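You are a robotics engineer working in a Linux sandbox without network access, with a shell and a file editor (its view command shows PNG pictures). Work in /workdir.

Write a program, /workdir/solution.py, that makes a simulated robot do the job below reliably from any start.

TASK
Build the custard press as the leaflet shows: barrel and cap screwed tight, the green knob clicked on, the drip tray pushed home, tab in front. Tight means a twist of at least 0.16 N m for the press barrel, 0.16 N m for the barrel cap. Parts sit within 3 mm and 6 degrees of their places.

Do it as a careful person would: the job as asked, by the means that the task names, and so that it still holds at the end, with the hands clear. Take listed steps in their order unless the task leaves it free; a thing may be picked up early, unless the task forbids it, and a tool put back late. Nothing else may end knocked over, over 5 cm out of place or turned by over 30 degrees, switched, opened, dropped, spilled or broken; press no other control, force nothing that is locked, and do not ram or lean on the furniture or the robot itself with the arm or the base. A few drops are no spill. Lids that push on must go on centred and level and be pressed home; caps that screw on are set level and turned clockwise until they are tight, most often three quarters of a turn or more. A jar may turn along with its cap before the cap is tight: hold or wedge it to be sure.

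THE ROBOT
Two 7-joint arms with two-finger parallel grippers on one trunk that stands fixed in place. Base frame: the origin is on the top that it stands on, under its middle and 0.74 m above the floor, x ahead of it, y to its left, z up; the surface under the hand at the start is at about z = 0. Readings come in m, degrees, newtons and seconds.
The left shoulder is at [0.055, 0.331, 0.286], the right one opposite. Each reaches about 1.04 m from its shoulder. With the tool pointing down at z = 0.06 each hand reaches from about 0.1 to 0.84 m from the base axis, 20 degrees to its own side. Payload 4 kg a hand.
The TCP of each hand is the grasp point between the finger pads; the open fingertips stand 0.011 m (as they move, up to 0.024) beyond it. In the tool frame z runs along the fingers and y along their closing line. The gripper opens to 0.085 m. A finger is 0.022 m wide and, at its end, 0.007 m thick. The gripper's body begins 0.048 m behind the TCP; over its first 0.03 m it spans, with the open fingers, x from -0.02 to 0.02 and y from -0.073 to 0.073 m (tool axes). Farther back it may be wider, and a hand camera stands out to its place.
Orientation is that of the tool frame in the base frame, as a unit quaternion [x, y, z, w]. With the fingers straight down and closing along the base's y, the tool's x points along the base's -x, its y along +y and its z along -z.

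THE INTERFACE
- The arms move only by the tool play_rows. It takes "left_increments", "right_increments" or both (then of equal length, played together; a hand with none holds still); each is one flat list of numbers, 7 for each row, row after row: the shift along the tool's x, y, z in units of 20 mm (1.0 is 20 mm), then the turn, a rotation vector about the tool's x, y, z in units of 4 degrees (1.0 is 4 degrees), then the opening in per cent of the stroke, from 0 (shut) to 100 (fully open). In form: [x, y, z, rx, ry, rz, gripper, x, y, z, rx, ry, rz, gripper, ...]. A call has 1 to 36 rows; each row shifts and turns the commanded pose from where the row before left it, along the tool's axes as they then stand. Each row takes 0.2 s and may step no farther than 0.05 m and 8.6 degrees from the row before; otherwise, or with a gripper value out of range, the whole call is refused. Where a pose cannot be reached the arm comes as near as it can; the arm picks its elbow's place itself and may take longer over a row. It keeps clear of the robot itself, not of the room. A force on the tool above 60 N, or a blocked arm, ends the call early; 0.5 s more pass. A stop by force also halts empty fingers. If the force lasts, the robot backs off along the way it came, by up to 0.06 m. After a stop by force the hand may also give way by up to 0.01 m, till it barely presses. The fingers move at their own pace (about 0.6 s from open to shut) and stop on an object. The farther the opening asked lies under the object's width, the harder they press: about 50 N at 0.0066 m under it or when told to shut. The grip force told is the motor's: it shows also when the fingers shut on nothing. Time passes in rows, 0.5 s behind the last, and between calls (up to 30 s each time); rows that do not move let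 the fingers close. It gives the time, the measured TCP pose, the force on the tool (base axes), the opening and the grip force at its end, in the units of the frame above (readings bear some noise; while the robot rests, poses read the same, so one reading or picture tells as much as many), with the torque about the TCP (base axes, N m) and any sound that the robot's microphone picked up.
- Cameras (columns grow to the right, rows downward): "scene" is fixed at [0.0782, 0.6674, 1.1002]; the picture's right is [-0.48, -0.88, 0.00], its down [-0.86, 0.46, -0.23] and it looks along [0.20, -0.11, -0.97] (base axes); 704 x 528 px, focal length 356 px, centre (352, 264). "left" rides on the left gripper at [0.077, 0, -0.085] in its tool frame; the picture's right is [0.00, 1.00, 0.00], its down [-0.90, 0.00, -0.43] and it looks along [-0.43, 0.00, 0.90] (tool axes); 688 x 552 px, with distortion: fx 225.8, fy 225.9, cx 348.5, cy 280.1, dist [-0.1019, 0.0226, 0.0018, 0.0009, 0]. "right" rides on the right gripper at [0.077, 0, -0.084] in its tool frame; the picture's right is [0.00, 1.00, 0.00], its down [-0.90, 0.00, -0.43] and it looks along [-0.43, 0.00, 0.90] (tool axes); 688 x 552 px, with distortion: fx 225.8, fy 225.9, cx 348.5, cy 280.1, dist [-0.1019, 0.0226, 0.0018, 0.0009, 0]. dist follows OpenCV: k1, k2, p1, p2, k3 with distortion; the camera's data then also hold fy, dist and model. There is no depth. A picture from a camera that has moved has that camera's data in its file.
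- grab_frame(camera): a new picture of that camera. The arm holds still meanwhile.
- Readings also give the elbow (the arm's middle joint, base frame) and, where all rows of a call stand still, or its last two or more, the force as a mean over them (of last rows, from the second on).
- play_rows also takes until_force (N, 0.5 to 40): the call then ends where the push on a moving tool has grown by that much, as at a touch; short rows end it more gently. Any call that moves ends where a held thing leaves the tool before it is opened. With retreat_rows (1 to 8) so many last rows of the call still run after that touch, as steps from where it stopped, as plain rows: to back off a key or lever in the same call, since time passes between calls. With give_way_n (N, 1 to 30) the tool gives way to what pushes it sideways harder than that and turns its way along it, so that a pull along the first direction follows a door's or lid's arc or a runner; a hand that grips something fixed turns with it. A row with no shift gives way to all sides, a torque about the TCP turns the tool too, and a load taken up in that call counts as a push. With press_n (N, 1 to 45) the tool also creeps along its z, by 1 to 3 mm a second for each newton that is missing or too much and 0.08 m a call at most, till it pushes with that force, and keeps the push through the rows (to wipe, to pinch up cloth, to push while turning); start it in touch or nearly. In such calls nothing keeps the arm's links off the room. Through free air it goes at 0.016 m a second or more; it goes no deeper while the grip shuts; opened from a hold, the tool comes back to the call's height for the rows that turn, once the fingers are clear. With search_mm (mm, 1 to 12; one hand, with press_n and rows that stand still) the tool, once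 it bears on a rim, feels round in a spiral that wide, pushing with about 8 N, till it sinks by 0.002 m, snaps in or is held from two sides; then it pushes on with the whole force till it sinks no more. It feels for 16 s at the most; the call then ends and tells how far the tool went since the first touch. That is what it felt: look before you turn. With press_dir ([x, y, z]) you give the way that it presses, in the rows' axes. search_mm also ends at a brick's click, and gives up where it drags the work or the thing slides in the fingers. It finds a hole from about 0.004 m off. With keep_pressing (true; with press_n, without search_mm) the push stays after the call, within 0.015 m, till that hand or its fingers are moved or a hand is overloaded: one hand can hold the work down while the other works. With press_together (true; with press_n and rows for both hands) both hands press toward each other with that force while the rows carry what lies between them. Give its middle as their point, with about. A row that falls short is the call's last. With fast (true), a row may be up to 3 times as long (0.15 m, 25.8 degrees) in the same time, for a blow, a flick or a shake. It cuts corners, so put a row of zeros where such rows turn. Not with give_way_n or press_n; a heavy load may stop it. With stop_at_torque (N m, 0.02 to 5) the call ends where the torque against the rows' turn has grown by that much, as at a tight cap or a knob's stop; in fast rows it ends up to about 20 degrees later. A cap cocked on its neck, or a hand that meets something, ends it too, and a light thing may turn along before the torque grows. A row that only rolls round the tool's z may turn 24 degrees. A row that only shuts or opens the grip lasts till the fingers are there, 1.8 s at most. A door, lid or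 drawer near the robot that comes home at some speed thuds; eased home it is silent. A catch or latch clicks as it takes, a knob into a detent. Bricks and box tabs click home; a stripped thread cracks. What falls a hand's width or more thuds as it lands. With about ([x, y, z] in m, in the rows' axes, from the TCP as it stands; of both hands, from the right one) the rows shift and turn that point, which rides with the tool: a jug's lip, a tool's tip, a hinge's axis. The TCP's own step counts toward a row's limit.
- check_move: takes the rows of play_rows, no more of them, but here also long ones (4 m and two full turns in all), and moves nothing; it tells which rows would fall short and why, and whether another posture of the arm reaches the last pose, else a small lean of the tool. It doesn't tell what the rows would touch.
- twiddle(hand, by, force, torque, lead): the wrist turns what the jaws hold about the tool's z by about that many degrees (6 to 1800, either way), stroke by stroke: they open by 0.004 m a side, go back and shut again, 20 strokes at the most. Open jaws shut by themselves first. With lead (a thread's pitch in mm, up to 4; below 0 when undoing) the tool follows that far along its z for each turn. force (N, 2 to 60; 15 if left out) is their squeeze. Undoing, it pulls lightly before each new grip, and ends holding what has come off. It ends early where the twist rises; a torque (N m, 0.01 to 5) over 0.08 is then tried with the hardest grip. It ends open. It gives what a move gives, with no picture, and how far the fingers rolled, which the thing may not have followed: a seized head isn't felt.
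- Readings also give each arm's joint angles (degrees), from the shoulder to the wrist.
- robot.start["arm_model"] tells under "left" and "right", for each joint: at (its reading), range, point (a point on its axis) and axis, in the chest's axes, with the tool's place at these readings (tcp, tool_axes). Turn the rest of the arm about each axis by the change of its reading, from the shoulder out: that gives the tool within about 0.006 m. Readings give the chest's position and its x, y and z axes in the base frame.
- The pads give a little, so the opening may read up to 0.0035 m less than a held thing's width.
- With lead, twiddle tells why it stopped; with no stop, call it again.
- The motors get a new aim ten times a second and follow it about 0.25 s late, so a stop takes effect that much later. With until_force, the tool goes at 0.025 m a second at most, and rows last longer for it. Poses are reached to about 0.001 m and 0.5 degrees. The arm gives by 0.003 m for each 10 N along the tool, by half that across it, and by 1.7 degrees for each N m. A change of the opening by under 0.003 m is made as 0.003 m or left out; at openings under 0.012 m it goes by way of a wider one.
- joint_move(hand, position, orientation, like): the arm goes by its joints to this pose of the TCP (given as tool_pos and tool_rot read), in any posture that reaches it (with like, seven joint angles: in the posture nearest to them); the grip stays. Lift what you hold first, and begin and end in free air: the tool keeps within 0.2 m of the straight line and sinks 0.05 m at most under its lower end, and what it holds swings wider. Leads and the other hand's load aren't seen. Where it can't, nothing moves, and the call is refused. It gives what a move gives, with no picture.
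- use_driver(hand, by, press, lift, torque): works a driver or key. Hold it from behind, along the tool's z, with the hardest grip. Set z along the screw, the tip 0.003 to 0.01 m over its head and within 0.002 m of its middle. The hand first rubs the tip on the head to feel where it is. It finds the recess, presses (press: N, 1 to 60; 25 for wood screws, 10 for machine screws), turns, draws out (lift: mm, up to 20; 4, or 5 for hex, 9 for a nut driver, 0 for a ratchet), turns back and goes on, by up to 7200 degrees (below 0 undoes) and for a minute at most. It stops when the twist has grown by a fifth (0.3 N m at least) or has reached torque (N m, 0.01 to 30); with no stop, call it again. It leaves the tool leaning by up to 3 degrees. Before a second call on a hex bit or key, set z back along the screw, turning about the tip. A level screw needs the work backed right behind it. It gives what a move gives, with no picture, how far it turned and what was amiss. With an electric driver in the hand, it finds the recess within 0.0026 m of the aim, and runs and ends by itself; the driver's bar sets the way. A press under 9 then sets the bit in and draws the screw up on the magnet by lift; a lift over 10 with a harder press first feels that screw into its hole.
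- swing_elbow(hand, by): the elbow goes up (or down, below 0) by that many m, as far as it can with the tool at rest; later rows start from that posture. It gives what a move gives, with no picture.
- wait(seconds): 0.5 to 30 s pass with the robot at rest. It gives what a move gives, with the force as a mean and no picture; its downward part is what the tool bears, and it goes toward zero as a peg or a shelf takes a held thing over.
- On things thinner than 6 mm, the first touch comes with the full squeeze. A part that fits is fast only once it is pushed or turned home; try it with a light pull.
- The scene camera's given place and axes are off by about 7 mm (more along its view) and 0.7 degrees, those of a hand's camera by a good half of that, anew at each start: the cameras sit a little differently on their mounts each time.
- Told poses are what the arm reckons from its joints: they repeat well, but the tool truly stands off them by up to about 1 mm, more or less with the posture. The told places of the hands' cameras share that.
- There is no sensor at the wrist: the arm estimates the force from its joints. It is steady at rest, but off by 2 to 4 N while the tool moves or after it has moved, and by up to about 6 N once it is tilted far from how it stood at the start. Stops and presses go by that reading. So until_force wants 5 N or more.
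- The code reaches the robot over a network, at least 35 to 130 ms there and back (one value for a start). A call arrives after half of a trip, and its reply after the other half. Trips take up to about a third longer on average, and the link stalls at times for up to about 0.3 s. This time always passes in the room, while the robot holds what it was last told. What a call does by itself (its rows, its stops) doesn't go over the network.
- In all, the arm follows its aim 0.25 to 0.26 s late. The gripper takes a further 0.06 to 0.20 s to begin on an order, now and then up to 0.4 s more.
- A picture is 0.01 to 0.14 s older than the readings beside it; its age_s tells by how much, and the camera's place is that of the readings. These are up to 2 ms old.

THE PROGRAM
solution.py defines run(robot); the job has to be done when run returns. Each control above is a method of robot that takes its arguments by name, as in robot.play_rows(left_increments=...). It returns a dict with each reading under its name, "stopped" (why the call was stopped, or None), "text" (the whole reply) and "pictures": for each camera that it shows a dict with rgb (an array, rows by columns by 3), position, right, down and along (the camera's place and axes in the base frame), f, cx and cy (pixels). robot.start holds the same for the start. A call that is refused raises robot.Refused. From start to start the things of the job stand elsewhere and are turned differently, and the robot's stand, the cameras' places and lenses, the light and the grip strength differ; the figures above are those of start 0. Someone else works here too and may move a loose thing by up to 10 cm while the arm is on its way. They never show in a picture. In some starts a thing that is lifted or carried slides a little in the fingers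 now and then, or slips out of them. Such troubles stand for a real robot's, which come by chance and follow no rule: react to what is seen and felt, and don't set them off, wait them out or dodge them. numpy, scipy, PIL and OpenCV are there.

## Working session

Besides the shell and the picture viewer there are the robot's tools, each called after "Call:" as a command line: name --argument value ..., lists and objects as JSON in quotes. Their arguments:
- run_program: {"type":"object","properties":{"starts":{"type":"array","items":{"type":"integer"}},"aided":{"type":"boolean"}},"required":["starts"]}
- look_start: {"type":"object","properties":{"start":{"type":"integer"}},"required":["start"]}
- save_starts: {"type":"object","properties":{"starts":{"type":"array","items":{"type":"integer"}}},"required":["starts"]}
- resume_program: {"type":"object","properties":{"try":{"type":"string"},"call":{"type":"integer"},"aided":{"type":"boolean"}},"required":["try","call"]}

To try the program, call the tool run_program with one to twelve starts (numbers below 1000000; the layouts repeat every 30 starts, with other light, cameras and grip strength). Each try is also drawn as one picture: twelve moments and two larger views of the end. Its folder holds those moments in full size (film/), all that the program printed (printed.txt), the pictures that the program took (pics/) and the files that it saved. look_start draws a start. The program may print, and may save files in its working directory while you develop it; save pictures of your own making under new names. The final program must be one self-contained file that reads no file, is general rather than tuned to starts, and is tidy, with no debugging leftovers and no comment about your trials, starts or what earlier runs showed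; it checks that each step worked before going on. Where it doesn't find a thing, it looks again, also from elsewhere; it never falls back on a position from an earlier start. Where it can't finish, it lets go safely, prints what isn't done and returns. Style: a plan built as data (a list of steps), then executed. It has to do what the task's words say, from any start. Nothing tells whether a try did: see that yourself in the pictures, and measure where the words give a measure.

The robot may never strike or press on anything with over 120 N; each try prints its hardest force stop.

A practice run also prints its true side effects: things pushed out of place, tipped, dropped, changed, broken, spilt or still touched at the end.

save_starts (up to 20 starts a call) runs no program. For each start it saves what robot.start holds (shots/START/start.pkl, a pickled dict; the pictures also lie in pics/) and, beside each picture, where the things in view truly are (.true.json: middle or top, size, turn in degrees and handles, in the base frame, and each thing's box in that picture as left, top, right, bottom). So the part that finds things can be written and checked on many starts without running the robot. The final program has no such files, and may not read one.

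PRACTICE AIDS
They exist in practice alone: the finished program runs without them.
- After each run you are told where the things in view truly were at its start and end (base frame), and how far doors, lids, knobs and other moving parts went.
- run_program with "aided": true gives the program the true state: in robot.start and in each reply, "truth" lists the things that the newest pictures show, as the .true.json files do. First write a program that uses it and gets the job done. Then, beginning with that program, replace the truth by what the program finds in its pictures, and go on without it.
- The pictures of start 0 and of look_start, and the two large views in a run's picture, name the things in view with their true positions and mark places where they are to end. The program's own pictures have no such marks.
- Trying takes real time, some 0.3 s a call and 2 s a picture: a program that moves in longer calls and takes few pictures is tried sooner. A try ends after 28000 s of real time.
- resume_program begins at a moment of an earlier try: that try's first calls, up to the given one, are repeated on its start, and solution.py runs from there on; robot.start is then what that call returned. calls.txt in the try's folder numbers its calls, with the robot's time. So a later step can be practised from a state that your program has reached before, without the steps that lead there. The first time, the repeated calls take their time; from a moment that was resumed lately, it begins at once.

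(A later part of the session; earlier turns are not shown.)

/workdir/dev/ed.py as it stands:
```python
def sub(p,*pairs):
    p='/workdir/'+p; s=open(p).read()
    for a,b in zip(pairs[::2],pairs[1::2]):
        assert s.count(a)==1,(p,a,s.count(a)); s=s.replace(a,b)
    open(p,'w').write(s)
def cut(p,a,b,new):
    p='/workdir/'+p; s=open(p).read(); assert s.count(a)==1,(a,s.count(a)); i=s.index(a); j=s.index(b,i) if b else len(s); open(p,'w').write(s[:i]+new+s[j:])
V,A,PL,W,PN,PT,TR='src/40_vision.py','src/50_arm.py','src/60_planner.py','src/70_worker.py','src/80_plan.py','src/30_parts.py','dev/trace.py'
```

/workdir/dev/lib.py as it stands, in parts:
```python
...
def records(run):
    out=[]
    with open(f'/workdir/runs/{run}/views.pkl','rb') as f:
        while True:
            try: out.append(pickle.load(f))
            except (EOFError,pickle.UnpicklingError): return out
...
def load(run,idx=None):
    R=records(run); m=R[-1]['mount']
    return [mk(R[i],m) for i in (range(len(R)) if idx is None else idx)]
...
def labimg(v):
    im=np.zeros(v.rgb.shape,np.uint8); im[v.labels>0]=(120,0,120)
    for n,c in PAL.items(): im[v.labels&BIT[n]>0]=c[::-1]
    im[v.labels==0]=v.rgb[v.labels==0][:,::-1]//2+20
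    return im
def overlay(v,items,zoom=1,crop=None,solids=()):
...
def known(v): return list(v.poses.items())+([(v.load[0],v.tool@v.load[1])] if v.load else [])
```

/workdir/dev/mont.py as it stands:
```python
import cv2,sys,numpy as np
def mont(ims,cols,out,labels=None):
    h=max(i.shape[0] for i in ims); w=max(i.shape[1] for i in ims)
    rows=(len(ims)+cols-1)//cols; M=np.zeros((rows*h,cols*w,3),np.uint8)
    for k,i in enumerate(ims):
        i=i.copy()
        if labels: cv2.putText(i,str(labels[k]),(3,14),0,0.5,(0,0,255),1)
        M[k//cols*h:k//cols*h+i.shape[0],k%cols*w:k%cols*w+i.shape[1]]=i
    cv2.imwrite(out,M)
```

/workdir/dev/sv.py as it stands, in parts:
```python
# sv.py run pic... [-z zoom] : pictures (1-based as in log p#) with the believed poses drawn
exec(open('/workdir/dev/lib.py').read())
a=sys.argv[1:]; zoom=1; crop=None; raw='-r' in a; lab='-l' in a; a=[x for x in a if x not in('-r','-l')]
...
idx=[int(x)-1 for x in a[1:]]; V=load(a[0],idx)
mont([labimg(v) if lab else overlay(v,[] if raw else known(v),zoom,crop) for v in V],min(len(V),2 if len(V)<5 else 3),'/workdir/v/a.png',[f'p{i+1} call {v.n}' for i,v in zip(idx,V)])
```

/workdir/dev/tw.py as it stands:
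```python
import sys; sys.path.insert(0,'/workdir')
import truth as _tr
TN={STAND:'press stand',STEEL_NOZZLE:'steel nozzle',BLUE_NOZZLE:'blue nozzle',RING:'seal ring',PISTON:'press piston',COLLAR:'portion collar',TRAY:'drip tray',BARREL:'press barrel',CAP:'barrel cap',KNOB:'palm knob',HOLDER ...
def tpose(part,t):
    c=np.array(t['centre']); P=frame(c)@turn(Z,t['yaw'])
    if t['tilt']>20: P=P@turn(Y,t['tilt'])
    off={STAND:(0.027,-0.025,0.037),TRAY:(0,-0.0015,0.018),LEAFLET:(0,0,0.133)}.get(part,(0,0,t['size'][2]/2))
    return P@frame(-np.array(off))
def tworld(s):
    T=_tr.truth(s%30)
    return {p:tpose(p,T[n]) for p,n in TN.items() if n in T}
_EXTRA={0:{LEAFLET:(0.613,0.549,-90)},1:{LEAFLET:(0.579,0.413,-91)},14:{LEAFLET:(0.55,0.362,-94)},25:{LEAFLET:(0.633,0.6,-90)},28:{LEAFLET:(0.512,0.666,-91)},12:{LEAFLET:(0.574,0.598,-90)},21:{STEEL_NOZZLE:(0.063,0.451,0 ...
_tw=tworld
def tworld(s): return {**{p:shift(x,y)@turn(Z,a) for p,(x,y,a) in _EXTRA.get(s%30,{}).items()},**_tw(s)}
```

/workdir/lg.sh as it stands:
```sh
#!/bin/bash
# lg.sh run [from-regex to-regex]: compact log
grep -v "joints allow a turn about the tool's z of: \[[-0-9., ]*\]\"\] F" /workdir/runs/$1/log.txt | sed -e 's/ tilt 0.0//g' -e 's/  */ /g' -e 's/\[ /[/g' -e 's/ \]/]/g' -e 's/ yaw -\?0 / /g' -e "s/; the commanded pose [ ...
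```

Call:
run_program --starts '[14,7,18,21,9,26]' --aided true

```text
start 14: the program ran to its end; ended at 632 s after 308 calls; force stops 0; side effects: none; picture: runs/022_start14/film.png
truly, at the start (base frame, m): press stand middle [0.235, 0.463, 0.037], turned 175.0 degrees; steel nozzle middle [0.119, 0.789, 0.016], turned -79.0 degrees; blue nozzle middle [0.358, 0.633, 0.018], turned 94.0 degrees; seal ring middle [0.171, 0.667, 0.046], turned 101.0 degrees; press piston middle [0.162, 0.316, 0.062], turned 84.0 degrees; portion collar middle [0.356, 0.348, 0.01], turned -84.0 degrees; drip tray middle [0.257, 0.314, 0.018], turned -111.0 degrees; press barrel middle [0.103, 0.209, 0.028], turned 95.0 degrees; barrel cap middle [0.271, 0.632, 0.009], turned 89.0 degrees; palm knob middle [0.325, 0.743, 0.016], turned 86.0 degrees; nozzle holder middle [0.171, 0.667, 0.023], turned -78.0 degrees; small cracker sandwich middle [0.21, 0.94, 0.011], turned -85.0 degrees; lifting knob middle [0.27, -0.07, 0.018], turned 90.0 degrees; custard pot middle [0.305, 0.94, 0.015], turned -90.0 degrees; fried spring roll middle [0.095, 0.94, 0.012], turned -6.0 degrees; short sleeve middle [0.205, -0.027, 0.015], turned 90.0 degrees
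truly, at the end (base frame, m): press stand middle [0.235, 0.463, 0.037], turned 175.0 degrees; steel nozzle middle [0.119, 0.789, 0.016], turned -79.0 degrees; blue nozzle middle [0.358, 0.633, 0.018], turned 94.0 degrees; seal ring middle [0.171, 0.667, 0.046], turned 101.0 degrees; press piston middle [0.162, 0.316, 0.062], turned 84.0 degrees; portion collar middle [0.356, 0.348, 0.01], turned -84.0 degrees; drip tray middle [0.26, 0.443, 0.03], turned 175.0 degrees; press barrel middle [0.103, 0.209, 0.028], turned 95.0 degrees; barrel cap middle [0.271, 0.632, 0.009], turned 89.0 degrees; palm knob middle [0.325, 0.743, 0.016], turned 86.0 degrees; brown egg middle [0.264, -0.234, 0.036], turned 90.0 degrees; brown egg middle [0.196, -0.234, 0.036], turned 90.0 degrees; brown egg middle [0.264, -0.166, 0.036], turned 90.0 degrees; egg holder middle [0.23, -0.2, 0.011], turned -90.0 degrees; brown egg middle [0.196, -0.166, 0.036], turned 90.0 degrees; egg rack leaflet middle [0.584, -0.38, 0.133], turned -90.0 degrees
Trouble: stopped in row 1 (left hand): the held thing left the tool; the commanded pose is now the measured one.
Trouble: the drip tray is not in its place.
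Trouble: the steel nozzle is not between the fingers.
Trouble: the steel nozzle is no longer where it was.
Trouble: the steel nozzle is not between the fingers.
Trouble: there is no way to take the steel nozzle.
Trouble: there is no way to take the steel nozzle.
Trouble: there is no room to take the steel nozzle this way.
Not done: steel nozzle in the neck; blue nozzle in the spare hole; seal ring on the nozzle; barrel screwed tight; piston in the barrel; cap screwed tight; collar on the rod; knob clicked on.

start 7: the program ran to its end; ended at 547 s after 257 calls; force stops 0; side effects: none; picture: runs/022_start7/film.png
truly, at the start (base frame, m): press stand middle [0.343, 0.32, 0.037], turned -90.0 degrees; steel nozzle middle [0.027, 0.437, 0.018], turned 131.0 degrees; blue nozzle middle [0.342, 0.551, 0.018], turned -103.0 degrees; seal ring middle [0.169, 0.495, 0.046], turned 89.0 degrees; press piston middle [0.242, 0.043, 0.062], turned -93.0 degrees; portion collar middle [0.159, 0.334, 0.01], turned -126.0 degrees; drip tray middle [0.185, 0.24, 0.018], turned -91.0 degrees; press barrel middle [0.297, 0.17, 0.048], turned 122.0 degrees; barrel cap middle [0.259, 0.483, 0.009], turned 103.0 degrees; palm knob middle [0.258, 0.642, 0.016], turned -26.0 degrees; custard press leaflet middle [0.559, 0.351, 0.133], turned -88.0 degrees; custard pot middle [0.305, 0.84, 0.015], turned -90.0 degrees; nozzle holder middle [0.169, 0.495, 0.023], turned -91.0 degrees; lifting knob middle [0.27, -0.17, 0.018], turned 90.0 degrees; short sleeve middle [0.205, -0.127, 0.015], turned 90.0 degrees; small cracker sandwich middle [0.21, 0.84, 0.011], turned -85.0 degrees
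truly, at the end (base frame, m): press stand middle [0.347, 0.323, 0.037], turned -93.0 degrees; steel nozzle middle [0.027, 0.437, 0.018], turned 131.0 degrees; blue nozzle middle [0.342, 0.551, 0.018], turned -103.0 degrees; seal ring middle [0.169, 0.495, 0.046], turned 89.0 degrees; press piston middle [0.242, 0.043, 0.062], turned -93.0 degrees; portion collar middle [0.159, 0.334, 0.01], turned -126.0 degrees; drip tray middle [0.436, 0.105, 0.007], turned 118.0 degrees; press barrel middle [0.297, 0.17, 0.048], turned 122.0 degrees; barrel cap middle [0.259, 0.483, 0.009], turned 103.0 degrees; palm knob middle [0.258, 0.642, 0.016], turned -26.0 degrees; brown egg middle [0.264, -0.334, 0.036], turned 90.0 degrees; brown egg middle [0.264, -0.266, 0.036], turned 90.0 degrees; brown egg middle [0.196, -0.334, 0.036], turned 90.0 degrees; brown egg middle [0.196, -0.266, 0.036], turned 90.0 degrees; egg holder middle [0.23, -0.3, 0.011], turned -90.0 degrees; nozzle holder middle [0.169, 0.495, 0.023], turned -91.0 degrees
Trouble: stopped in row 6 (left hand): the held thing left the tool; the commanded pose is now the measured one.
Trouble: the drip tray is not as it was in the fingers.
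Trouble: the arm fell short.
Trouble: the drip tray is nowhere in sight.
Trouble: the arm fell short.
Trouble: the arm fell short.
Not done: drip tray pushed home; steel nozzle in the neck; blue nozzle in the spare hole; seal ring on the nozzle; barrel screwed tight; piston in the barrel; cap screwed tight; collar on the rod; knob clicked on.

start 18: the program ran to its end; ended at 417 s after 186 calls; force stops 0; side effects: none; picture: runs/022_start18/film.png
truly, at the start (base frame, m): press stand middle [0.365, 0.191, 0.037], turned -149.0 degrees; steel nozzle middle [0.429, 0.542, 0.016], turned -56.0 degrees; blue nozzle middle [0.628, 0.297, 0.018], turned 172.0 degrees; seal ring middle [0.365, 0.471, 0.046], turned 13.0 degrees; press piston middle [0.099, -0.033, 0.062], turned -29.0 degrees; portion collar middle [0.137, 0.168, 0.01], turned 47.0 degrees; drip tray middle [0.221, 0.29, 0.018], turned -152.0 degrees; press barrel middle [0.088, 0.073, 0.048], turned 76.0 degrees; barrel cap middle [0.498, 0.31, 0.009], turned 59.0 degrees; palm knob middle [0.563, 0.256, 0.016], turned 115.0 degrees; nozzle holder middle [0.365, 0.471, 0.023], turned -167.0 degrees; fried spring roll middle [0.591, 0.668, 0.012], turned -51.0 degrees; small cracker sandwich middle [0.672, 0.587, 0.011], turned -130.0 degrees; custard pot middle [0.739, 0.52, 0.015], turned -135.0 degrees; custard press leaflet middle [0.665, 0.079, 0.133], turned -137.0 degrees; pink snack box right inner wall middle [0.709, 0.705, 0.001], turned to 0.0 degrees (shut 90.0, open 0.0)
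truly, at the end (base frame, m): press stand middle [0.365, 0.191, 0.037], turned -149.0 degrees; steel nozzle middle [0.429, 0.542, 0.016], turned -56.0 degrees; blue nozzle middle [0.628, 0.297, 0.018], turned 172.0 degrees; seal ring middle [0.365, 0.471, 0.046], turned 13.0 degrees; press piston middle [0.099, -0.033, 0.062], turned -29.0 degrees; portion collar middle [0.137, 0.168, 0.01], turned 47.0 degrees; drip tray middle [0.221, 0.29, 0.018], turned -152.0 degrees; press barrel middle [0.088, 0.073, 0.048], turned 76.0 degrees; barrel cap middle [0.498, 0.31, 0.009], turned 59.0 degrees; palm knob middle [0.563, 0.256, 0.016], turned 115.0 degrees
truly, parts that move: pink snack box right inner wall turns from 90 (shut) to 0 (open) degrees: 0 at the start, 0 to 0 on the way, 0 at the end; pink snack box right wall top turns from 90 (shut) to 0 (open) degrees: 0 at the start, 0 to 0 on the way, 0 at the end
Trouble: the stand is not where it was.
Trouble: the stand is not where it was.
Trouble: the arm fell short.
Trouble: the stand is not where it was.
Trouble: the arm fell short.
Trouble: the stand is not where it was.
Not done: drip tray pushed home; steel nozzle in the neck; blue nozzle in the spare hole; seal ring on the nozzle; barrel screwed tight; piston in the barrel; cap screwed tight; collar on the rod; knob clicked on.

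start 21: the program ran to its end; ended at 497 s after 234 calls; force stops 0; side effects: none; picture: runs/022_start21/film.png
truly, at the start (base frame, m): press stand middle [0.407, 0.208, 0.037], turned 8.0 degrees; blue nozzle middle [0.154, 0.309, 0.018], turned -45.0 degrees; seal ring middle [0.242, 0.507, 0.046], turned 88.0 degrees; press piston middle [0.15, 0.14, 0.062], turned -177.0 degrees; portion collar middle [0.159, 0.238, 0.01], turned -164.0 degrees; drip tray middle [0.247, 0.144, 0.018], turned -89.0 degrees; press barrel middle [0.257, 0.029, 0.048], turned 99.0 degrees; barrel cap middle [0.327, 0.411, 0.009], turned -82.0 degrees; palm knob middle [0.435, 0.419, 0.016], turned 102.0 degrees; nozzle holder middle [0.242, 0.507, 0.023], turned -92.0 degrees; short sleeve middle [0.255, -0.177, 0.015], turned 90.0 degrees; lifting knob middle [0.32, -0.22, 0.018], turned 90.0 degrees; custard press leaflet middle [0.625, 0.289, 0.133], turned -89.0 degrees; long sleeve middle [0.255, -0.24, 0.03], turned 90.0 degrees; custard pot middle [0.355, 0.79, 0.015], turned -90.0 degrees; brown egg middle [0.314, -0.316, 0.036], turned 90.0 degrees
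truly, at the end (base frame, m): press stand middle [0.409, 0.214, 0.037], turned 10.0 degrees; blue nozzle middle [0.154, 0.309, 0.018], turned -45.0 degrees; seal ring middle [0.242, 0.507, 0.046], turned 88.0 degrees; press piston middle [0.15, 0.14, 0.062], turned -177.0 degrees; portion collar middle [0.159, 0.238, 0.01], turned -164.0 degrees; drip tray middle [0.388, 0.47, 0.007], turned -1.0 degrees; press barrel middle [0.257, 0.029, 0.048], turned 99.0 degrees; barrel cap middle [0.325, 0.407, 0.009], turned -85.0 degrees; palm knob middle [0.437, 0.418, 0.016], turned 103.0 degrees; brown egg middle [0.314, -0.316, 0.036], turned 90.0 degrees; brown egg middle [0.246, -0.316, 0.036], turned 90.0 degrees; brown egg middle [0.314, -0.384, 0.036], turned 90.0 degrees; brown egg middle [0.246, -0.384, 0.036], turned 90.0 degrees; long sleeve middle [0.255, -0.24, 0.03], turned 90.0 degrees; egg holder middle [0.28, -0.35, 0.011], turned -90.0 degrees; lifting knob middle [0.32, -0.22, 0.018], turned 90.0 degrees
truly, parts that move: pink snack box right inner wall turns from 90 (shut) to 0 (open) degrees: 0 at the start, 0 to 0 on the way, 0 at the end
Trouble: the drip tray is not as it was in the fingers.
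Trouble: the arm fell short.
Trouble: the arm fell short.
Trouble: the arm fell short.
Trouble: the arm fell short.
Trouble: the arm fell short.
Not done: drip tray pushed home; steel nozzle in the neck; blue nozzle in the spare hole; seal ring on the nozzle; barrel screwed tight; piston in the barrel; cap screwed tight; collar on the rod; knob clicked on.

start 9: the program ran to its end; ended at 762 s after 352 calls; force stops 0; side effects: none; picture: runs/022_start9/film.png
truly, at the start (base frame, m): press stand middle [0.448, 0.136, 0.037], turned 29.0 degrees; steel nozzle middle [0.297, 0.505, 0.018], turned 12.0 degrees; blue nozzle middle [0.211, 0.34, 0.018], turned 158.0 degrees; seal ring middle [0.39, 0.439, 0.046], turned 23.0 degrees; press piston middle [0.332, 0.259, 0.062], turned -4.0 degrees; portion collar middle [0.249, 0.065, 0.01], turned 35.0 degrees; drip tray middle [0.164, 0.178, 0.018], turned -139.0 degrees; press barrel middle [0.172, -0.039, 0.048], turned 51.0 degrees; barrel cap middle [0.539, 0.274, 0.009], turned 27.0 degrees; palm knob middle [0.477, 0.365, 0.016], turned 74.0 degrees; custard press leaflet middle [0.628, 0.018, 0.133], turned -135.0 degrees; nozzle holder middle [0.39, 0.439, 0.023], turned -157.0 degrees; fried spring roll middle [0.591, 0.668, 0.012], turned -51.0 degrees
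truly, at the end (base frame, m): press stand middle [0.447, 0.132, 0.037], turned 15.0 degrees; blue nozzle middle [0.497, 0.172, 0.059], turned 104.0 degrees; portion collar middle [0.415, 0.149, 0.18], turned 50.0 degrees; drip tray middle [0.417, 0.143, 0.03], turned 15.0 degrees; press barrel middle [0.415, 0.149, 0.114], turned 65.0 degrees; barrel cap middle [0.415, 0.149, 0.161], turned 41.0 degrees; palm knob middle [0.415, 0.149, 0.214], turned 90.0 degrees
truly, parts that move: pink snack box right inner wall turns from 90 (shut) to 0 (open) degrees: 0 at the start, 0 to 0 on the way, 0 at the end; pink snack box right wall top turns from 90 (shut) to 0 (open) degrees: 0 at the start, 0 to 0 on the way, 0 at the end
Trouble: the steel nozzle is not between the fingers.
Trouble: the arm fell short.
The custard press is built.

start 26: the program ran to its end; ended at 880 s after 427 calls; force stops 0; side effects: none; picture: runs/022_start26/film.png
truly, at the start (base frame, m): press stand middle [0.373, 0.206, 0.037], turned -36.0 degrees; steel nozzle middle [0.213, 0.393, 0.018], turned -28.0 degrees; blue nozzle middle [0.65, 0.275, 0.018], turned -26.0 degrees; seal ring middle [0.452, 0.453, 0.046], turned 59.0 degrees; press piston middle [0.116, 0.053, 0.062], turned -69.0 degrees; portion collar middle [0.254, 0.054, 0.01], turned -23.0 degrees; drip tray middle [0.161, 0.179, 0.018], turned -157.0 degrees; press barrel middle [0.049, 0.127, 0.048], turned 29.0 degrees; barrel cap middle [0.489, 0.298, 0.009], turned 46.0 degrees; palm knob middle [0.564, 0.337, 0.016], turned -16.0 degrees; custard press leaflet middle [0.479, -0.098, 0.133], turned -133.0 degrees; nozzle holder middle [0.452, 0.453, 0.023], turned -121.0 degrees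; fried spring roll middle [0.59, 0.668, 0.012], turned -51.0 degrees; small cracker sandwich middle [0.672, 0.587, 0.011], turned -130.0 degrees
truly, at the end (base frame, m): press stand middle [0.369, 0.208, 0.037], turned -42.0 degrees; blue nozzle middle [0.429, 0.188, 0.059], turned -139.0 degrees; press piston middle [0.366, 0.245, 0.15], turned -111.0 degrees; portion collar middle [0.366, 0.245, 0.18], turned -26.0 degrees; drip tray middle [0.362, 0.239, 0.03], turned -42.0 degrees; press barrel middle [0.366, 0.245, 0.114], turned -15.0 degrees; barrel cap middle [0.366, 0.245, 0.161], turned 1.0 degrees; palm knob middle [0.366, 0.245, 0.214], turned -58.0 degrees; custard press leaflet middle [0.479, -0.098, 0.133], turned -133.0 degrees
truly, parts that move: pink snack box right inner wall turns from 90 (shut) to 0 (open) degrees: 0 at the start, 0 to 0 on the way, 0 at the end; pink snack box right lid wing turns from 90 (shut) to 0 (open) degrees: 0 at the start, 0 to 0 on the way, 0 at the end; pink snack box right wall top turns from 90 (shut) to 0 (open) degrees: 0 at the start, 0 to 0 on the way, 0 at the end
Trouble: the drip tray does not go in.
Trouble: the seal ring is not as it was in the fingers.
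The custard press is built.
```

```bash
cd /workdir; ./lg.sh 022_start7 "assemble drip" "XXXX" | grep -v "locate.*True\| find \| pick " | head -42 | cut -c1-200; echo ======; ./lg.sh 022_start21 "assemble drip" "XXXX" | grep -v "locate.*True\| find \| pick " | head -30| cut -c1-200; echo =====; ./lg.sh 022_start14 "assemble drip" "assemble steel" | grep -v "locate.*True\| find \| pick " | cut -c1-200
```

```text
[33 p16 88s] assemble drip tray
[37 p18 96s] confirm barrel -> True q 0.38 moved [0. 0.]
[37 p18 96s] sightings drip tray -> 0.60 [186.5 241.4 0.] yaw -91 | 0.60 [186.5 241.4 0.] yaw -91
[39 p19 106s] confirm drip tray -> True q 0.45 moved [-0.4 -0.7]
[42 p20 111s] confirm drip tray -> True q 0.41 moved [-0.2 -0.2]
[47 p21 115s] grasp drip tray -> cost 4.7 lean 35/35 w 32.0 held [52.3 -0.2 13.6]
[48 p21 117s] . play_rows {} ['stopped in row 6: the held thing left the tool'] F [-1.8 -0.6 -1.8]
[48 p21 117s] !! assemble stopped in row 6: the held thing left the tool
[48 p21 117s] recover 
[51 p21 122s] assemble drip tray
[55 p23 126s] sightings drip tray -> 0.64 [182.6 241.6 0.] yaw -91
[57 p24 135s] confirm drip tray -> True q 0.46 moved [-0.2 -0.1]
[60 p25 139s] confirm drip tray -> True q 0.42 moved [-1.6 0.]
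[65 p26 143s] grasp drip tray -> cost 4.8 lean 35/35 w 32.0 held [52.6 -0.7 14.3]
[67 p27 145s] inspect -> q 0.66 0.67 took [-0.2 -0.3 -0.3] p-0.0 at [106.3 -187.4 29.4] tilt 0.3 ERR [-1.3 -0.8 0.4] tilt 0
[67 p27 145s] set_down 
[69 p28 152s] inspect -> q 0.25 0.30 took [0.2 0. -0.] p-0.0 at [295. 21. 28.9] tilt 0.3 ERR [-0.8 -0.9 0.6] tilt 0
[72 p28 158s] . play_rows {'until_force': 6} ["stopped in row 8: FORCE's line, as far along as the tool got"] F [1.3 -1.1 3.2]
[78 p30 168s] confirm barrel -> True q 0.40 moved [0. 0.]
[78 p30 168s] sightings drip tray -> 0.72 [388.4 53.5 0.] yaw 150 | 0.02 [267.1 51.4 0.] yaw -114
[80 p31 174s] confirm drip tray -> True q 0.49 moved [-0.1 0.4]
[80 p31 174s] confirm barrel -> True q 0.34 moved [0. 0.]
[83 p32 178s] confirm drip tray -> True q 0.40 moved [-0. -0.1]
[88 p33 182s] grasp drip tray -> cost 1.9 lean 15/15 w 32.0 held [48.7 0.3 32.]
[90 p34 184s] inspect -> q 0.61 0.61 took [-0. -0. 0.2] p-0.0 at [293.6 19.5 29.9] ERR [-0.7 0.4 0.3] tilt 0
[90 p34 184s] insert drip tray
[92 p35 190s] inspect -> q 0.30 0.49 took [-0.3 -0.5 2.5] p0.5 at [-0.1 -96. 46.6] tilt 0.5 ERR [-1.3 -0.2 2.8] tilt 0
[95 p36 195s] !! inspect the drip tray is not as it was in the fingers
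[95 p36 195s] !! insert the drip tray is not as it was in the fingers
[95 p36 195s] !! assemble the drip tray is not as it was in the fingers
[95 p36 195s] recover 
[96 p36 198s] set_down 
[98 p37 203s] !! inspect the drip tray is not as it was in the fingers
[100 p37 206s] . play_rows {'until_force': 6} ["stopped in row 4: FORCE's line, as far along as the tool got"] F [-1.5 -0.9 3.]
[102 p37 209s] assemble drip tray
[106 p39 214s] confirm barrel -> True q 0.36 moved [0. 0.]
[106 p39 214s] sightings drip tray -> 0.17 [442. 111.1 0.] yaw -157 | 0.06 [323.1 178.7 35.] yaw 157
[106 p39 214s] locate drip tray -> False 
[106 p39 214s] survey 
[126 p49 246s] sightings drip tray -> 0.23 [442.4 106.1 0.] yaw 29 | 0.23 [442. 106.1 0.] yaw 29
[130 p51 262s] confirm barrel -> True q 0.34 moved [0. 0.]
[130 p51 262s] sightings drip tray -> 0.18 [438.8 106.8 0.] yaw -62 | 0.07 [462.4 118.8 66.] yaw 118
======
[29 p14 59s] assemble drip tray
[34 p16 90s] sightings drip tray -> 0.58 [249.7 143.4 0.] yaw -89 | 0.03 [273. 32.4 0.] yaw -105
[36 p17 99s] confirm barrel -> True q 0.40 moved [0. 0.]
[39 p18 104s] confirm drip tray -> True q 0.48 moved [-1.6 0.9]
[44 p19 108s] grasp drip tray -> cost 1.8 lean 15/15 w 32.0 held [48.8 -0.8 32.3]
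[46 p20 110s] inspect -> q 0.70 0.70 took [-0.2 0. 0.4] p0.1 at [-141.2 -66.3 29.5] tilt 0.1 ERR [-0.2 -0.3 0.6] tilt 0
[46 p20 110s] insert drip tray
[48 p21 116s] inspect -> q 0.43 0.42 took [-0. 0.5 -0.1] p0.0 at [2.7 -93.1 50.4] tilt 0.2 ERR [-0.4 0.5 0.7] tilt 0
[51 p22 121s] !! inspect the drip tray is not as it was in the fingers
[51 p22 121s] !! insert the drip tray is not as it was in the fingers
[51 p22 121s] !! assemble the drip tray is not as it was in the fingers
[51 p22 121s] recover 
[52 p22 124s] set_down 
[54 p23 129s] !! inspect the drip tray is not as it was in the fingers
[56 p23 133s] . play_rows {'until_force': 6} ["stopped in row 6: FORCE's line, as far along as the tool got"] F [-1.5 -0.7 -1.9]
[58 p23 136s] assemble drip tray
[62 p25 142s] confirm barrel cap -> True q 0.83 moved [-3.1 -4.]
[62 p25 142s] sightings drip tray -> 0.13 [384.8 463.4 0.] yaw -165 | 0.01 [275.6 698.4 0.] yaw 75
[62 p25 142s] locate drip tray -> False 
[62 p25 142s] survey 
[82 p35 171s] sightings drip tray -> 0.30 [392.1 465.1 0.] yaw 175 | 0.22 [387.7 463.1 35.] yaw 176
[86 p37 186s] sightings drip tray -> 0.14 [387.4 466.2 0.] yaw -176 | 0.08 [403.1 469.9 35.] yaw -86
[86 p37 186s] locate drip tray -> False 
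[90 p39 194s] sightings drip tray -> 0.22 [392.9 463.2 0.] yaw 170 | 0.07 [405.1 469.9 35.] yaw -82
[90 p39 194s] locate drip tray -> False 
[91 p39 204s] . play_rows {} ['left hand out of reach, approached as far as the arm can: row 25 (row 25: the arm would meet the other arm; short by 0.01 m and 1.0 degrees)'] F [-1.6 0.1 -1.]
[91 p39 204s] !! assemble the arm fell short
[91 p39 204s] recover 
[93 p39 207s] assemble drip tray
[97 p41 219s] sightings drip tray -> 0.17 [390.9 480.3 0.] yaw -92 | 0.04 [487.1 482.7 35.] yaw 70
=====
[33 p16 87s] assemble drip tray
[37 p18 97s] sightings drip tray -> 0.62 [259.7 313.3 0.] yaw -111 | 0.00 [114.1 202.8 0.] yaw -143
[39 p19 104s] confirm barrel -> True q 0.37 moved [0. 0.]
[42 p20 109s] confirm drip tray -> True q 0.40 moved [-0.1 0.1]
[47 p21 114s] grasp drip tray -> cost 3.4 lean 25/25 w 31.9 held [51.3 0.3 22.7]
[49 p22 116s] inspect -> q 0.65 0.66 took [0.1 -0.4 0.3] p0.0 at [-9.6 122.5 29.8] tilt 0.1 ERR [2. -0.7 -0.7] tilt 0
[49 p22 116s] set_down 
[51 p23 122s] inspect -> q 0.01 0.37 took [13.5 0. 31.] p-16.3 at [-115.7 333.8 -1.2] tilt 16.5 ERR [1. -0.5 1.3] tilt 0
[52 p23 124s] . play_rows {} ['stopped in row 1: the held thing left the tool'] F [-0.4 0.6 -1.4]
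[52 p23 124s] !! set_down stopped in row 1: the held thing left the tool
[52 p23 124s] !! assemble stopped in row 1: the held thing left the tool
[52 p23 124s] recover 
[55 p23 129s] assemble drip tray
[59 p25 135s] sightings drip tray -> 0.59 [345.8 91.1 0.] yaw 120
[61 p26 140s] confirm drip tray -> True q 0.47 moved [-0.6 -1.7]
[64 p27 144s] confirm drip tray -> True q 0.34 moved [-2.2 -1.7]
[69 p28 148s] grasp drip tray -> cost 1.2 lean 3/0 w 32.5 held [-42.5 0. 45.3]
[71 p29 150s] inspect -> q 0.66 0.65 took [-0. -0. -0.1] p-0.1 at [-110.1 341. 26.6] tilt 3.4 ERR [-2.8 2.4 3.7] tilt 0
[71 p29 150s] insert drip tray
[73 p30 156s] inspect -> q 0.50 0.61 took [-13.1 0. 8.5] p-0.4 at [-0.2 -81.6 40.5] tilt 0.3 ERR [-15.9 2.3 12.3] tilt 4
[73 p30 156s] confirm stand -> True q 0.51 moved [-1. -0.6]
[75 p31 158s] inspect -> q 0.74 took [0.1 -0. 0.2] p0.1 at [-0.2 -94.2 49.5] tilt 0.2 ERR [-15.1 2.4 11.3] tilt 4
[77 p32 161s] inspect -> q 0.49 0.40 took [0. 0. -0.] p-0.1 at [0.1 -62.2 24.4] tilt 0.1 ERR [-16. 2.5 12.4] tilt 4
[77 p32 161s] confirm stand -> True q 0.40 moved [-0.6 0.4]
[81 p32 166s] insert drip tray -> [-0.7 -61.2 11.3] tilt 0.2
[93 p35 189s] confirm stand -> True q 0.71 moved [1.1 0.4]
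[93 p35 189s] check drip tray q 0.07 [0.8 -5.3 10.3] q 0.09 [0.8 -3. 8.5] tilt 4.6 MB 222
[93 p35 189s] !! assemble the drip tray is not in its place
[93 p35 189s] recover 
[95 p35 193s] assemble drip tray
[99 p37 198s] sightings drip tray -> 0.26 [275.7 527.5 13.] yaw -3 | 0.20 [276.7 530.5 0.] yaw 5
[99 p37 198s] locate drip tray -> False 
[99 p37 198s] survey 
[119 p47 226s] sightings drip tray -> 0.38 [273.5 528.7 13.] yaw 87 | 0.08 [251.6 612.1 13.] yaw -173
[123 p49 238s] sightings drip tray -> 0.40 [271.2 528.1 13.] yaw 178 | 0.16 [271.8 535.6 0.] yaw -84
[125 p50 246s] confirm drip tray -> True q 0.48 moved [-1.6 0.6]
[128 p51 251s] confirm drip tray -> True q 0.36 moved [-0.4 -0.1]
[133 p52 255s] grasp drip tray -> cost 1.2 lean 1/0 w 31.9 held [-43.2 0.5 45.]
[135 p53 257s] inspect -> q 0.63 0.44 took [0.2 -0. 0.2] p0.1 at [1.7 -92.9 42.5] tilt 1.0 ERR [1.5 0.5 -0.6] tilt 0
[135 p53 257s] insert drip tray
[137 p54 260s] inspect -> q 0.63 0.42 took [-0.1 0. -0.1] p-0.0 at [-0.1 -93.8 51.1] tilt 0.4 ERR [1.4 0.2 -0.1] tilt 1
[137 p54 260s] confirm stand -> True q 0.50 moved [-1.3 -0.3]
[139 p55 262s] inspect -> q 0.29 0.38 took [0.1 -0. 0.1] p-0.0 at [-0.1 -61.7 26.3] tilt 0.4 ERR [0.9 -0.1 -0.3] tilt 1
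[139 p55 262s] confirm stand -> True q 0.43 moved [-0.2 -0.3]
[143 p55 268s] . play_rows {'until_force': 6} ["stopped in row 7: FORCE's line, as far along as the tool got"] F [-0.2 0.6 -0.5]
[143 p55 268s] insert drip tray -> [-0.5 -63.4 15.4] tilt 0.3
[150 p56 281s] . play_rows {'until_force': 6} ["stopped in row 6: FORCE's line, as far along as the tool got"] F [-0.1 1.8 -0.6]
[155 p58 291s] confirm stand -> True q 0.68 moved [1.6 0.9]
[155 p58 291s] check drip tray q 0.49 [-0.2 -5.1 9.2] q 0.55 [0.2 -6.1 10.8] tilt 2.0 MB 222
[155 p58 291s] assemble steel nozzle
```

```bash
cd /workdir && cat > dev/mv.py <<'E'
# mv.py run:pic,pic ... [-s scale] [-r] [-l] [-z zoom]
exec(open('/workdir/dev/lib.py').read())
a=sys.argv[1:]; zoom=1; sc=1; crop=None; raw='-r' in a; lab='-l' in a; a=[x for x in a if x not in('-r','-l')]; cy=330
if '-y' in a: i=a.index('-y'); cy=int(a[i+1]); del a[i:i+2]
if '-z' in a: i=a.index('-z'); zoom=int(a[i+1]); crop=(344-344//zoom,cy-276//zoom,344+344//zoom,cy+276//zoom); del a[i:i+2]
if '-s' in a: i=a.index('-s'); sc=float(a[i+1]); del a[i:i+2]
ims,labs=[],[]
for x in a:
    run,p=x.split(':'); idx=[int(k)-1 for k in p.split(',')]
    for i,v in zip(idx,load(run,idx)):
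        im=labimg(v) if lab else overlay(v,[] if raw else known(v),zoom,crop)
        ims.append(cv2.resize(im,None,fx=sc,fy=sc,interpolation=cv2.INTER_AREA)); labs.append(f'{run[4:]} p{i+1}')
mont(ims,min(len(ims),4 if sc<0.8 and len(ims)>6 else 2 if len(ims)<5 else 3),'/workdir/v/a.png',labs)
E
python dev/mv.py 022_start7:21,22,26,28,34,35,36,37 022_start14:22,23,29,30 -r -s 0.62
```

```text
(no output)
```

View /workdir/v/a.png

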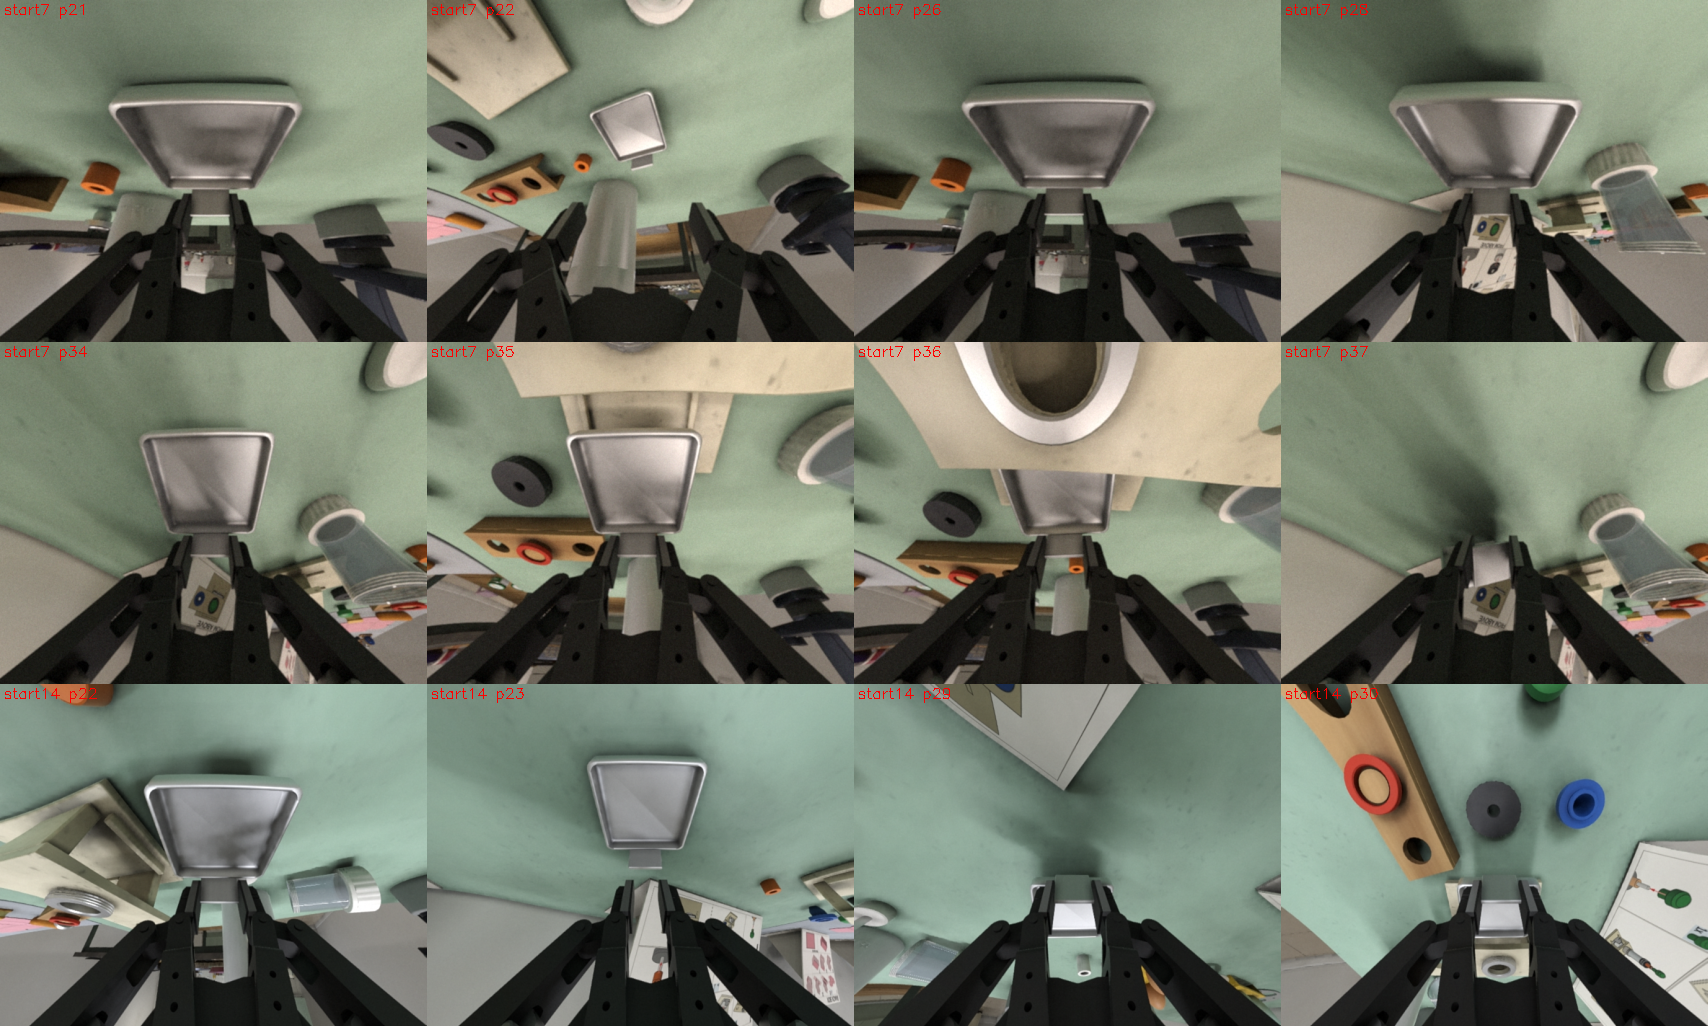

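```bash
cd /workdir && python dev/mv.py 022_start7:38,39 022_start21:23,24,25 022_start14:34 -r -s 0.9; python - <<'P'
exec(open('/workdir/dev/lib.py').read())
for run,ks in (('022_start7',(20,21,36,37,38)),('022_start21',(21,22,23,24)),('022_start14',(21,22,23))):
    R=records(run)
    for k in ks:
        t=R[k]['truth']; t=t['things'] if isinstance(t,dict) else t
        print(run,k+1,R[k]['width'],[(x['centre'],x['yaw'],x['tilt'],x['size'],x['foot_top_z']) for x in t if x['name']=='drip tray'])
P
```

```text
022_start7 21 0.032 [([0.185, 0.24, 0.018], -91.0, 0, [0.078, 0.085, 0.036], [0.0, 0.036])]
022_start7 22 0.0852 [([0.181, 0.241, 0.018], -91.0, 0, [0.078, 0.085, 0.036], [0.0, 0.036])]
022_start7 37 0.0312 [([0.44, 0.108, 0.042], 136.0, 126, [0.078, 0.085, 0.036], [-0.013, 0.098])]
022_start7 38 0.0852 [([0.436, 0.105, 0.007], 118.0, 165, [0.078, 0.085, 0.036], [-0.021, 0.036])]
022_start7 39 0.0852 [([0.436, 0.105, 0.007], 118.0, 165, [0.078, 0.085, 0.036], [-0.021, 0.036])]
022_start21 22 0.032 [([0.391, 0.166, 0.043], 4.0, 1, [0.078, 0.085, 0.036], [0.024, 0.062])]
022_start21 23 0.032 [([0.385, 0.486, 0.032], -3.0, 130, [0.078, 0.085, 0.036], [-0.014, 0.077])]
022_start21 24 0.0852 [([0.388, 0.47, 0.007], -1.0, 165, [0.078, 0.085, 0.036], [-0.021, 0.036])]
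022_start21 25 0.0852 [([0.388, 0.47, 0.007], -1.0, 165, [0.078, 0.085, 0.036], [-0.021, 0.036])]
022_start14 22 0.0319 [([0.257, 0.314, 0.048], -111.0, 0, [0.078, 0.085, 0.036], [0.03, 0.066])]
022_start14 23 0.0224 [([0.346, 0.093, 0.018], 119.0, 0, [0.078, 0.085, 0.036], [0.0, 0.036])]
022_start14 24 0.0848 [([0.346, 0.093, 0.018], 119.0, 0, [0.078, 0.085, 0.036], [0.0, 0.036])]
```

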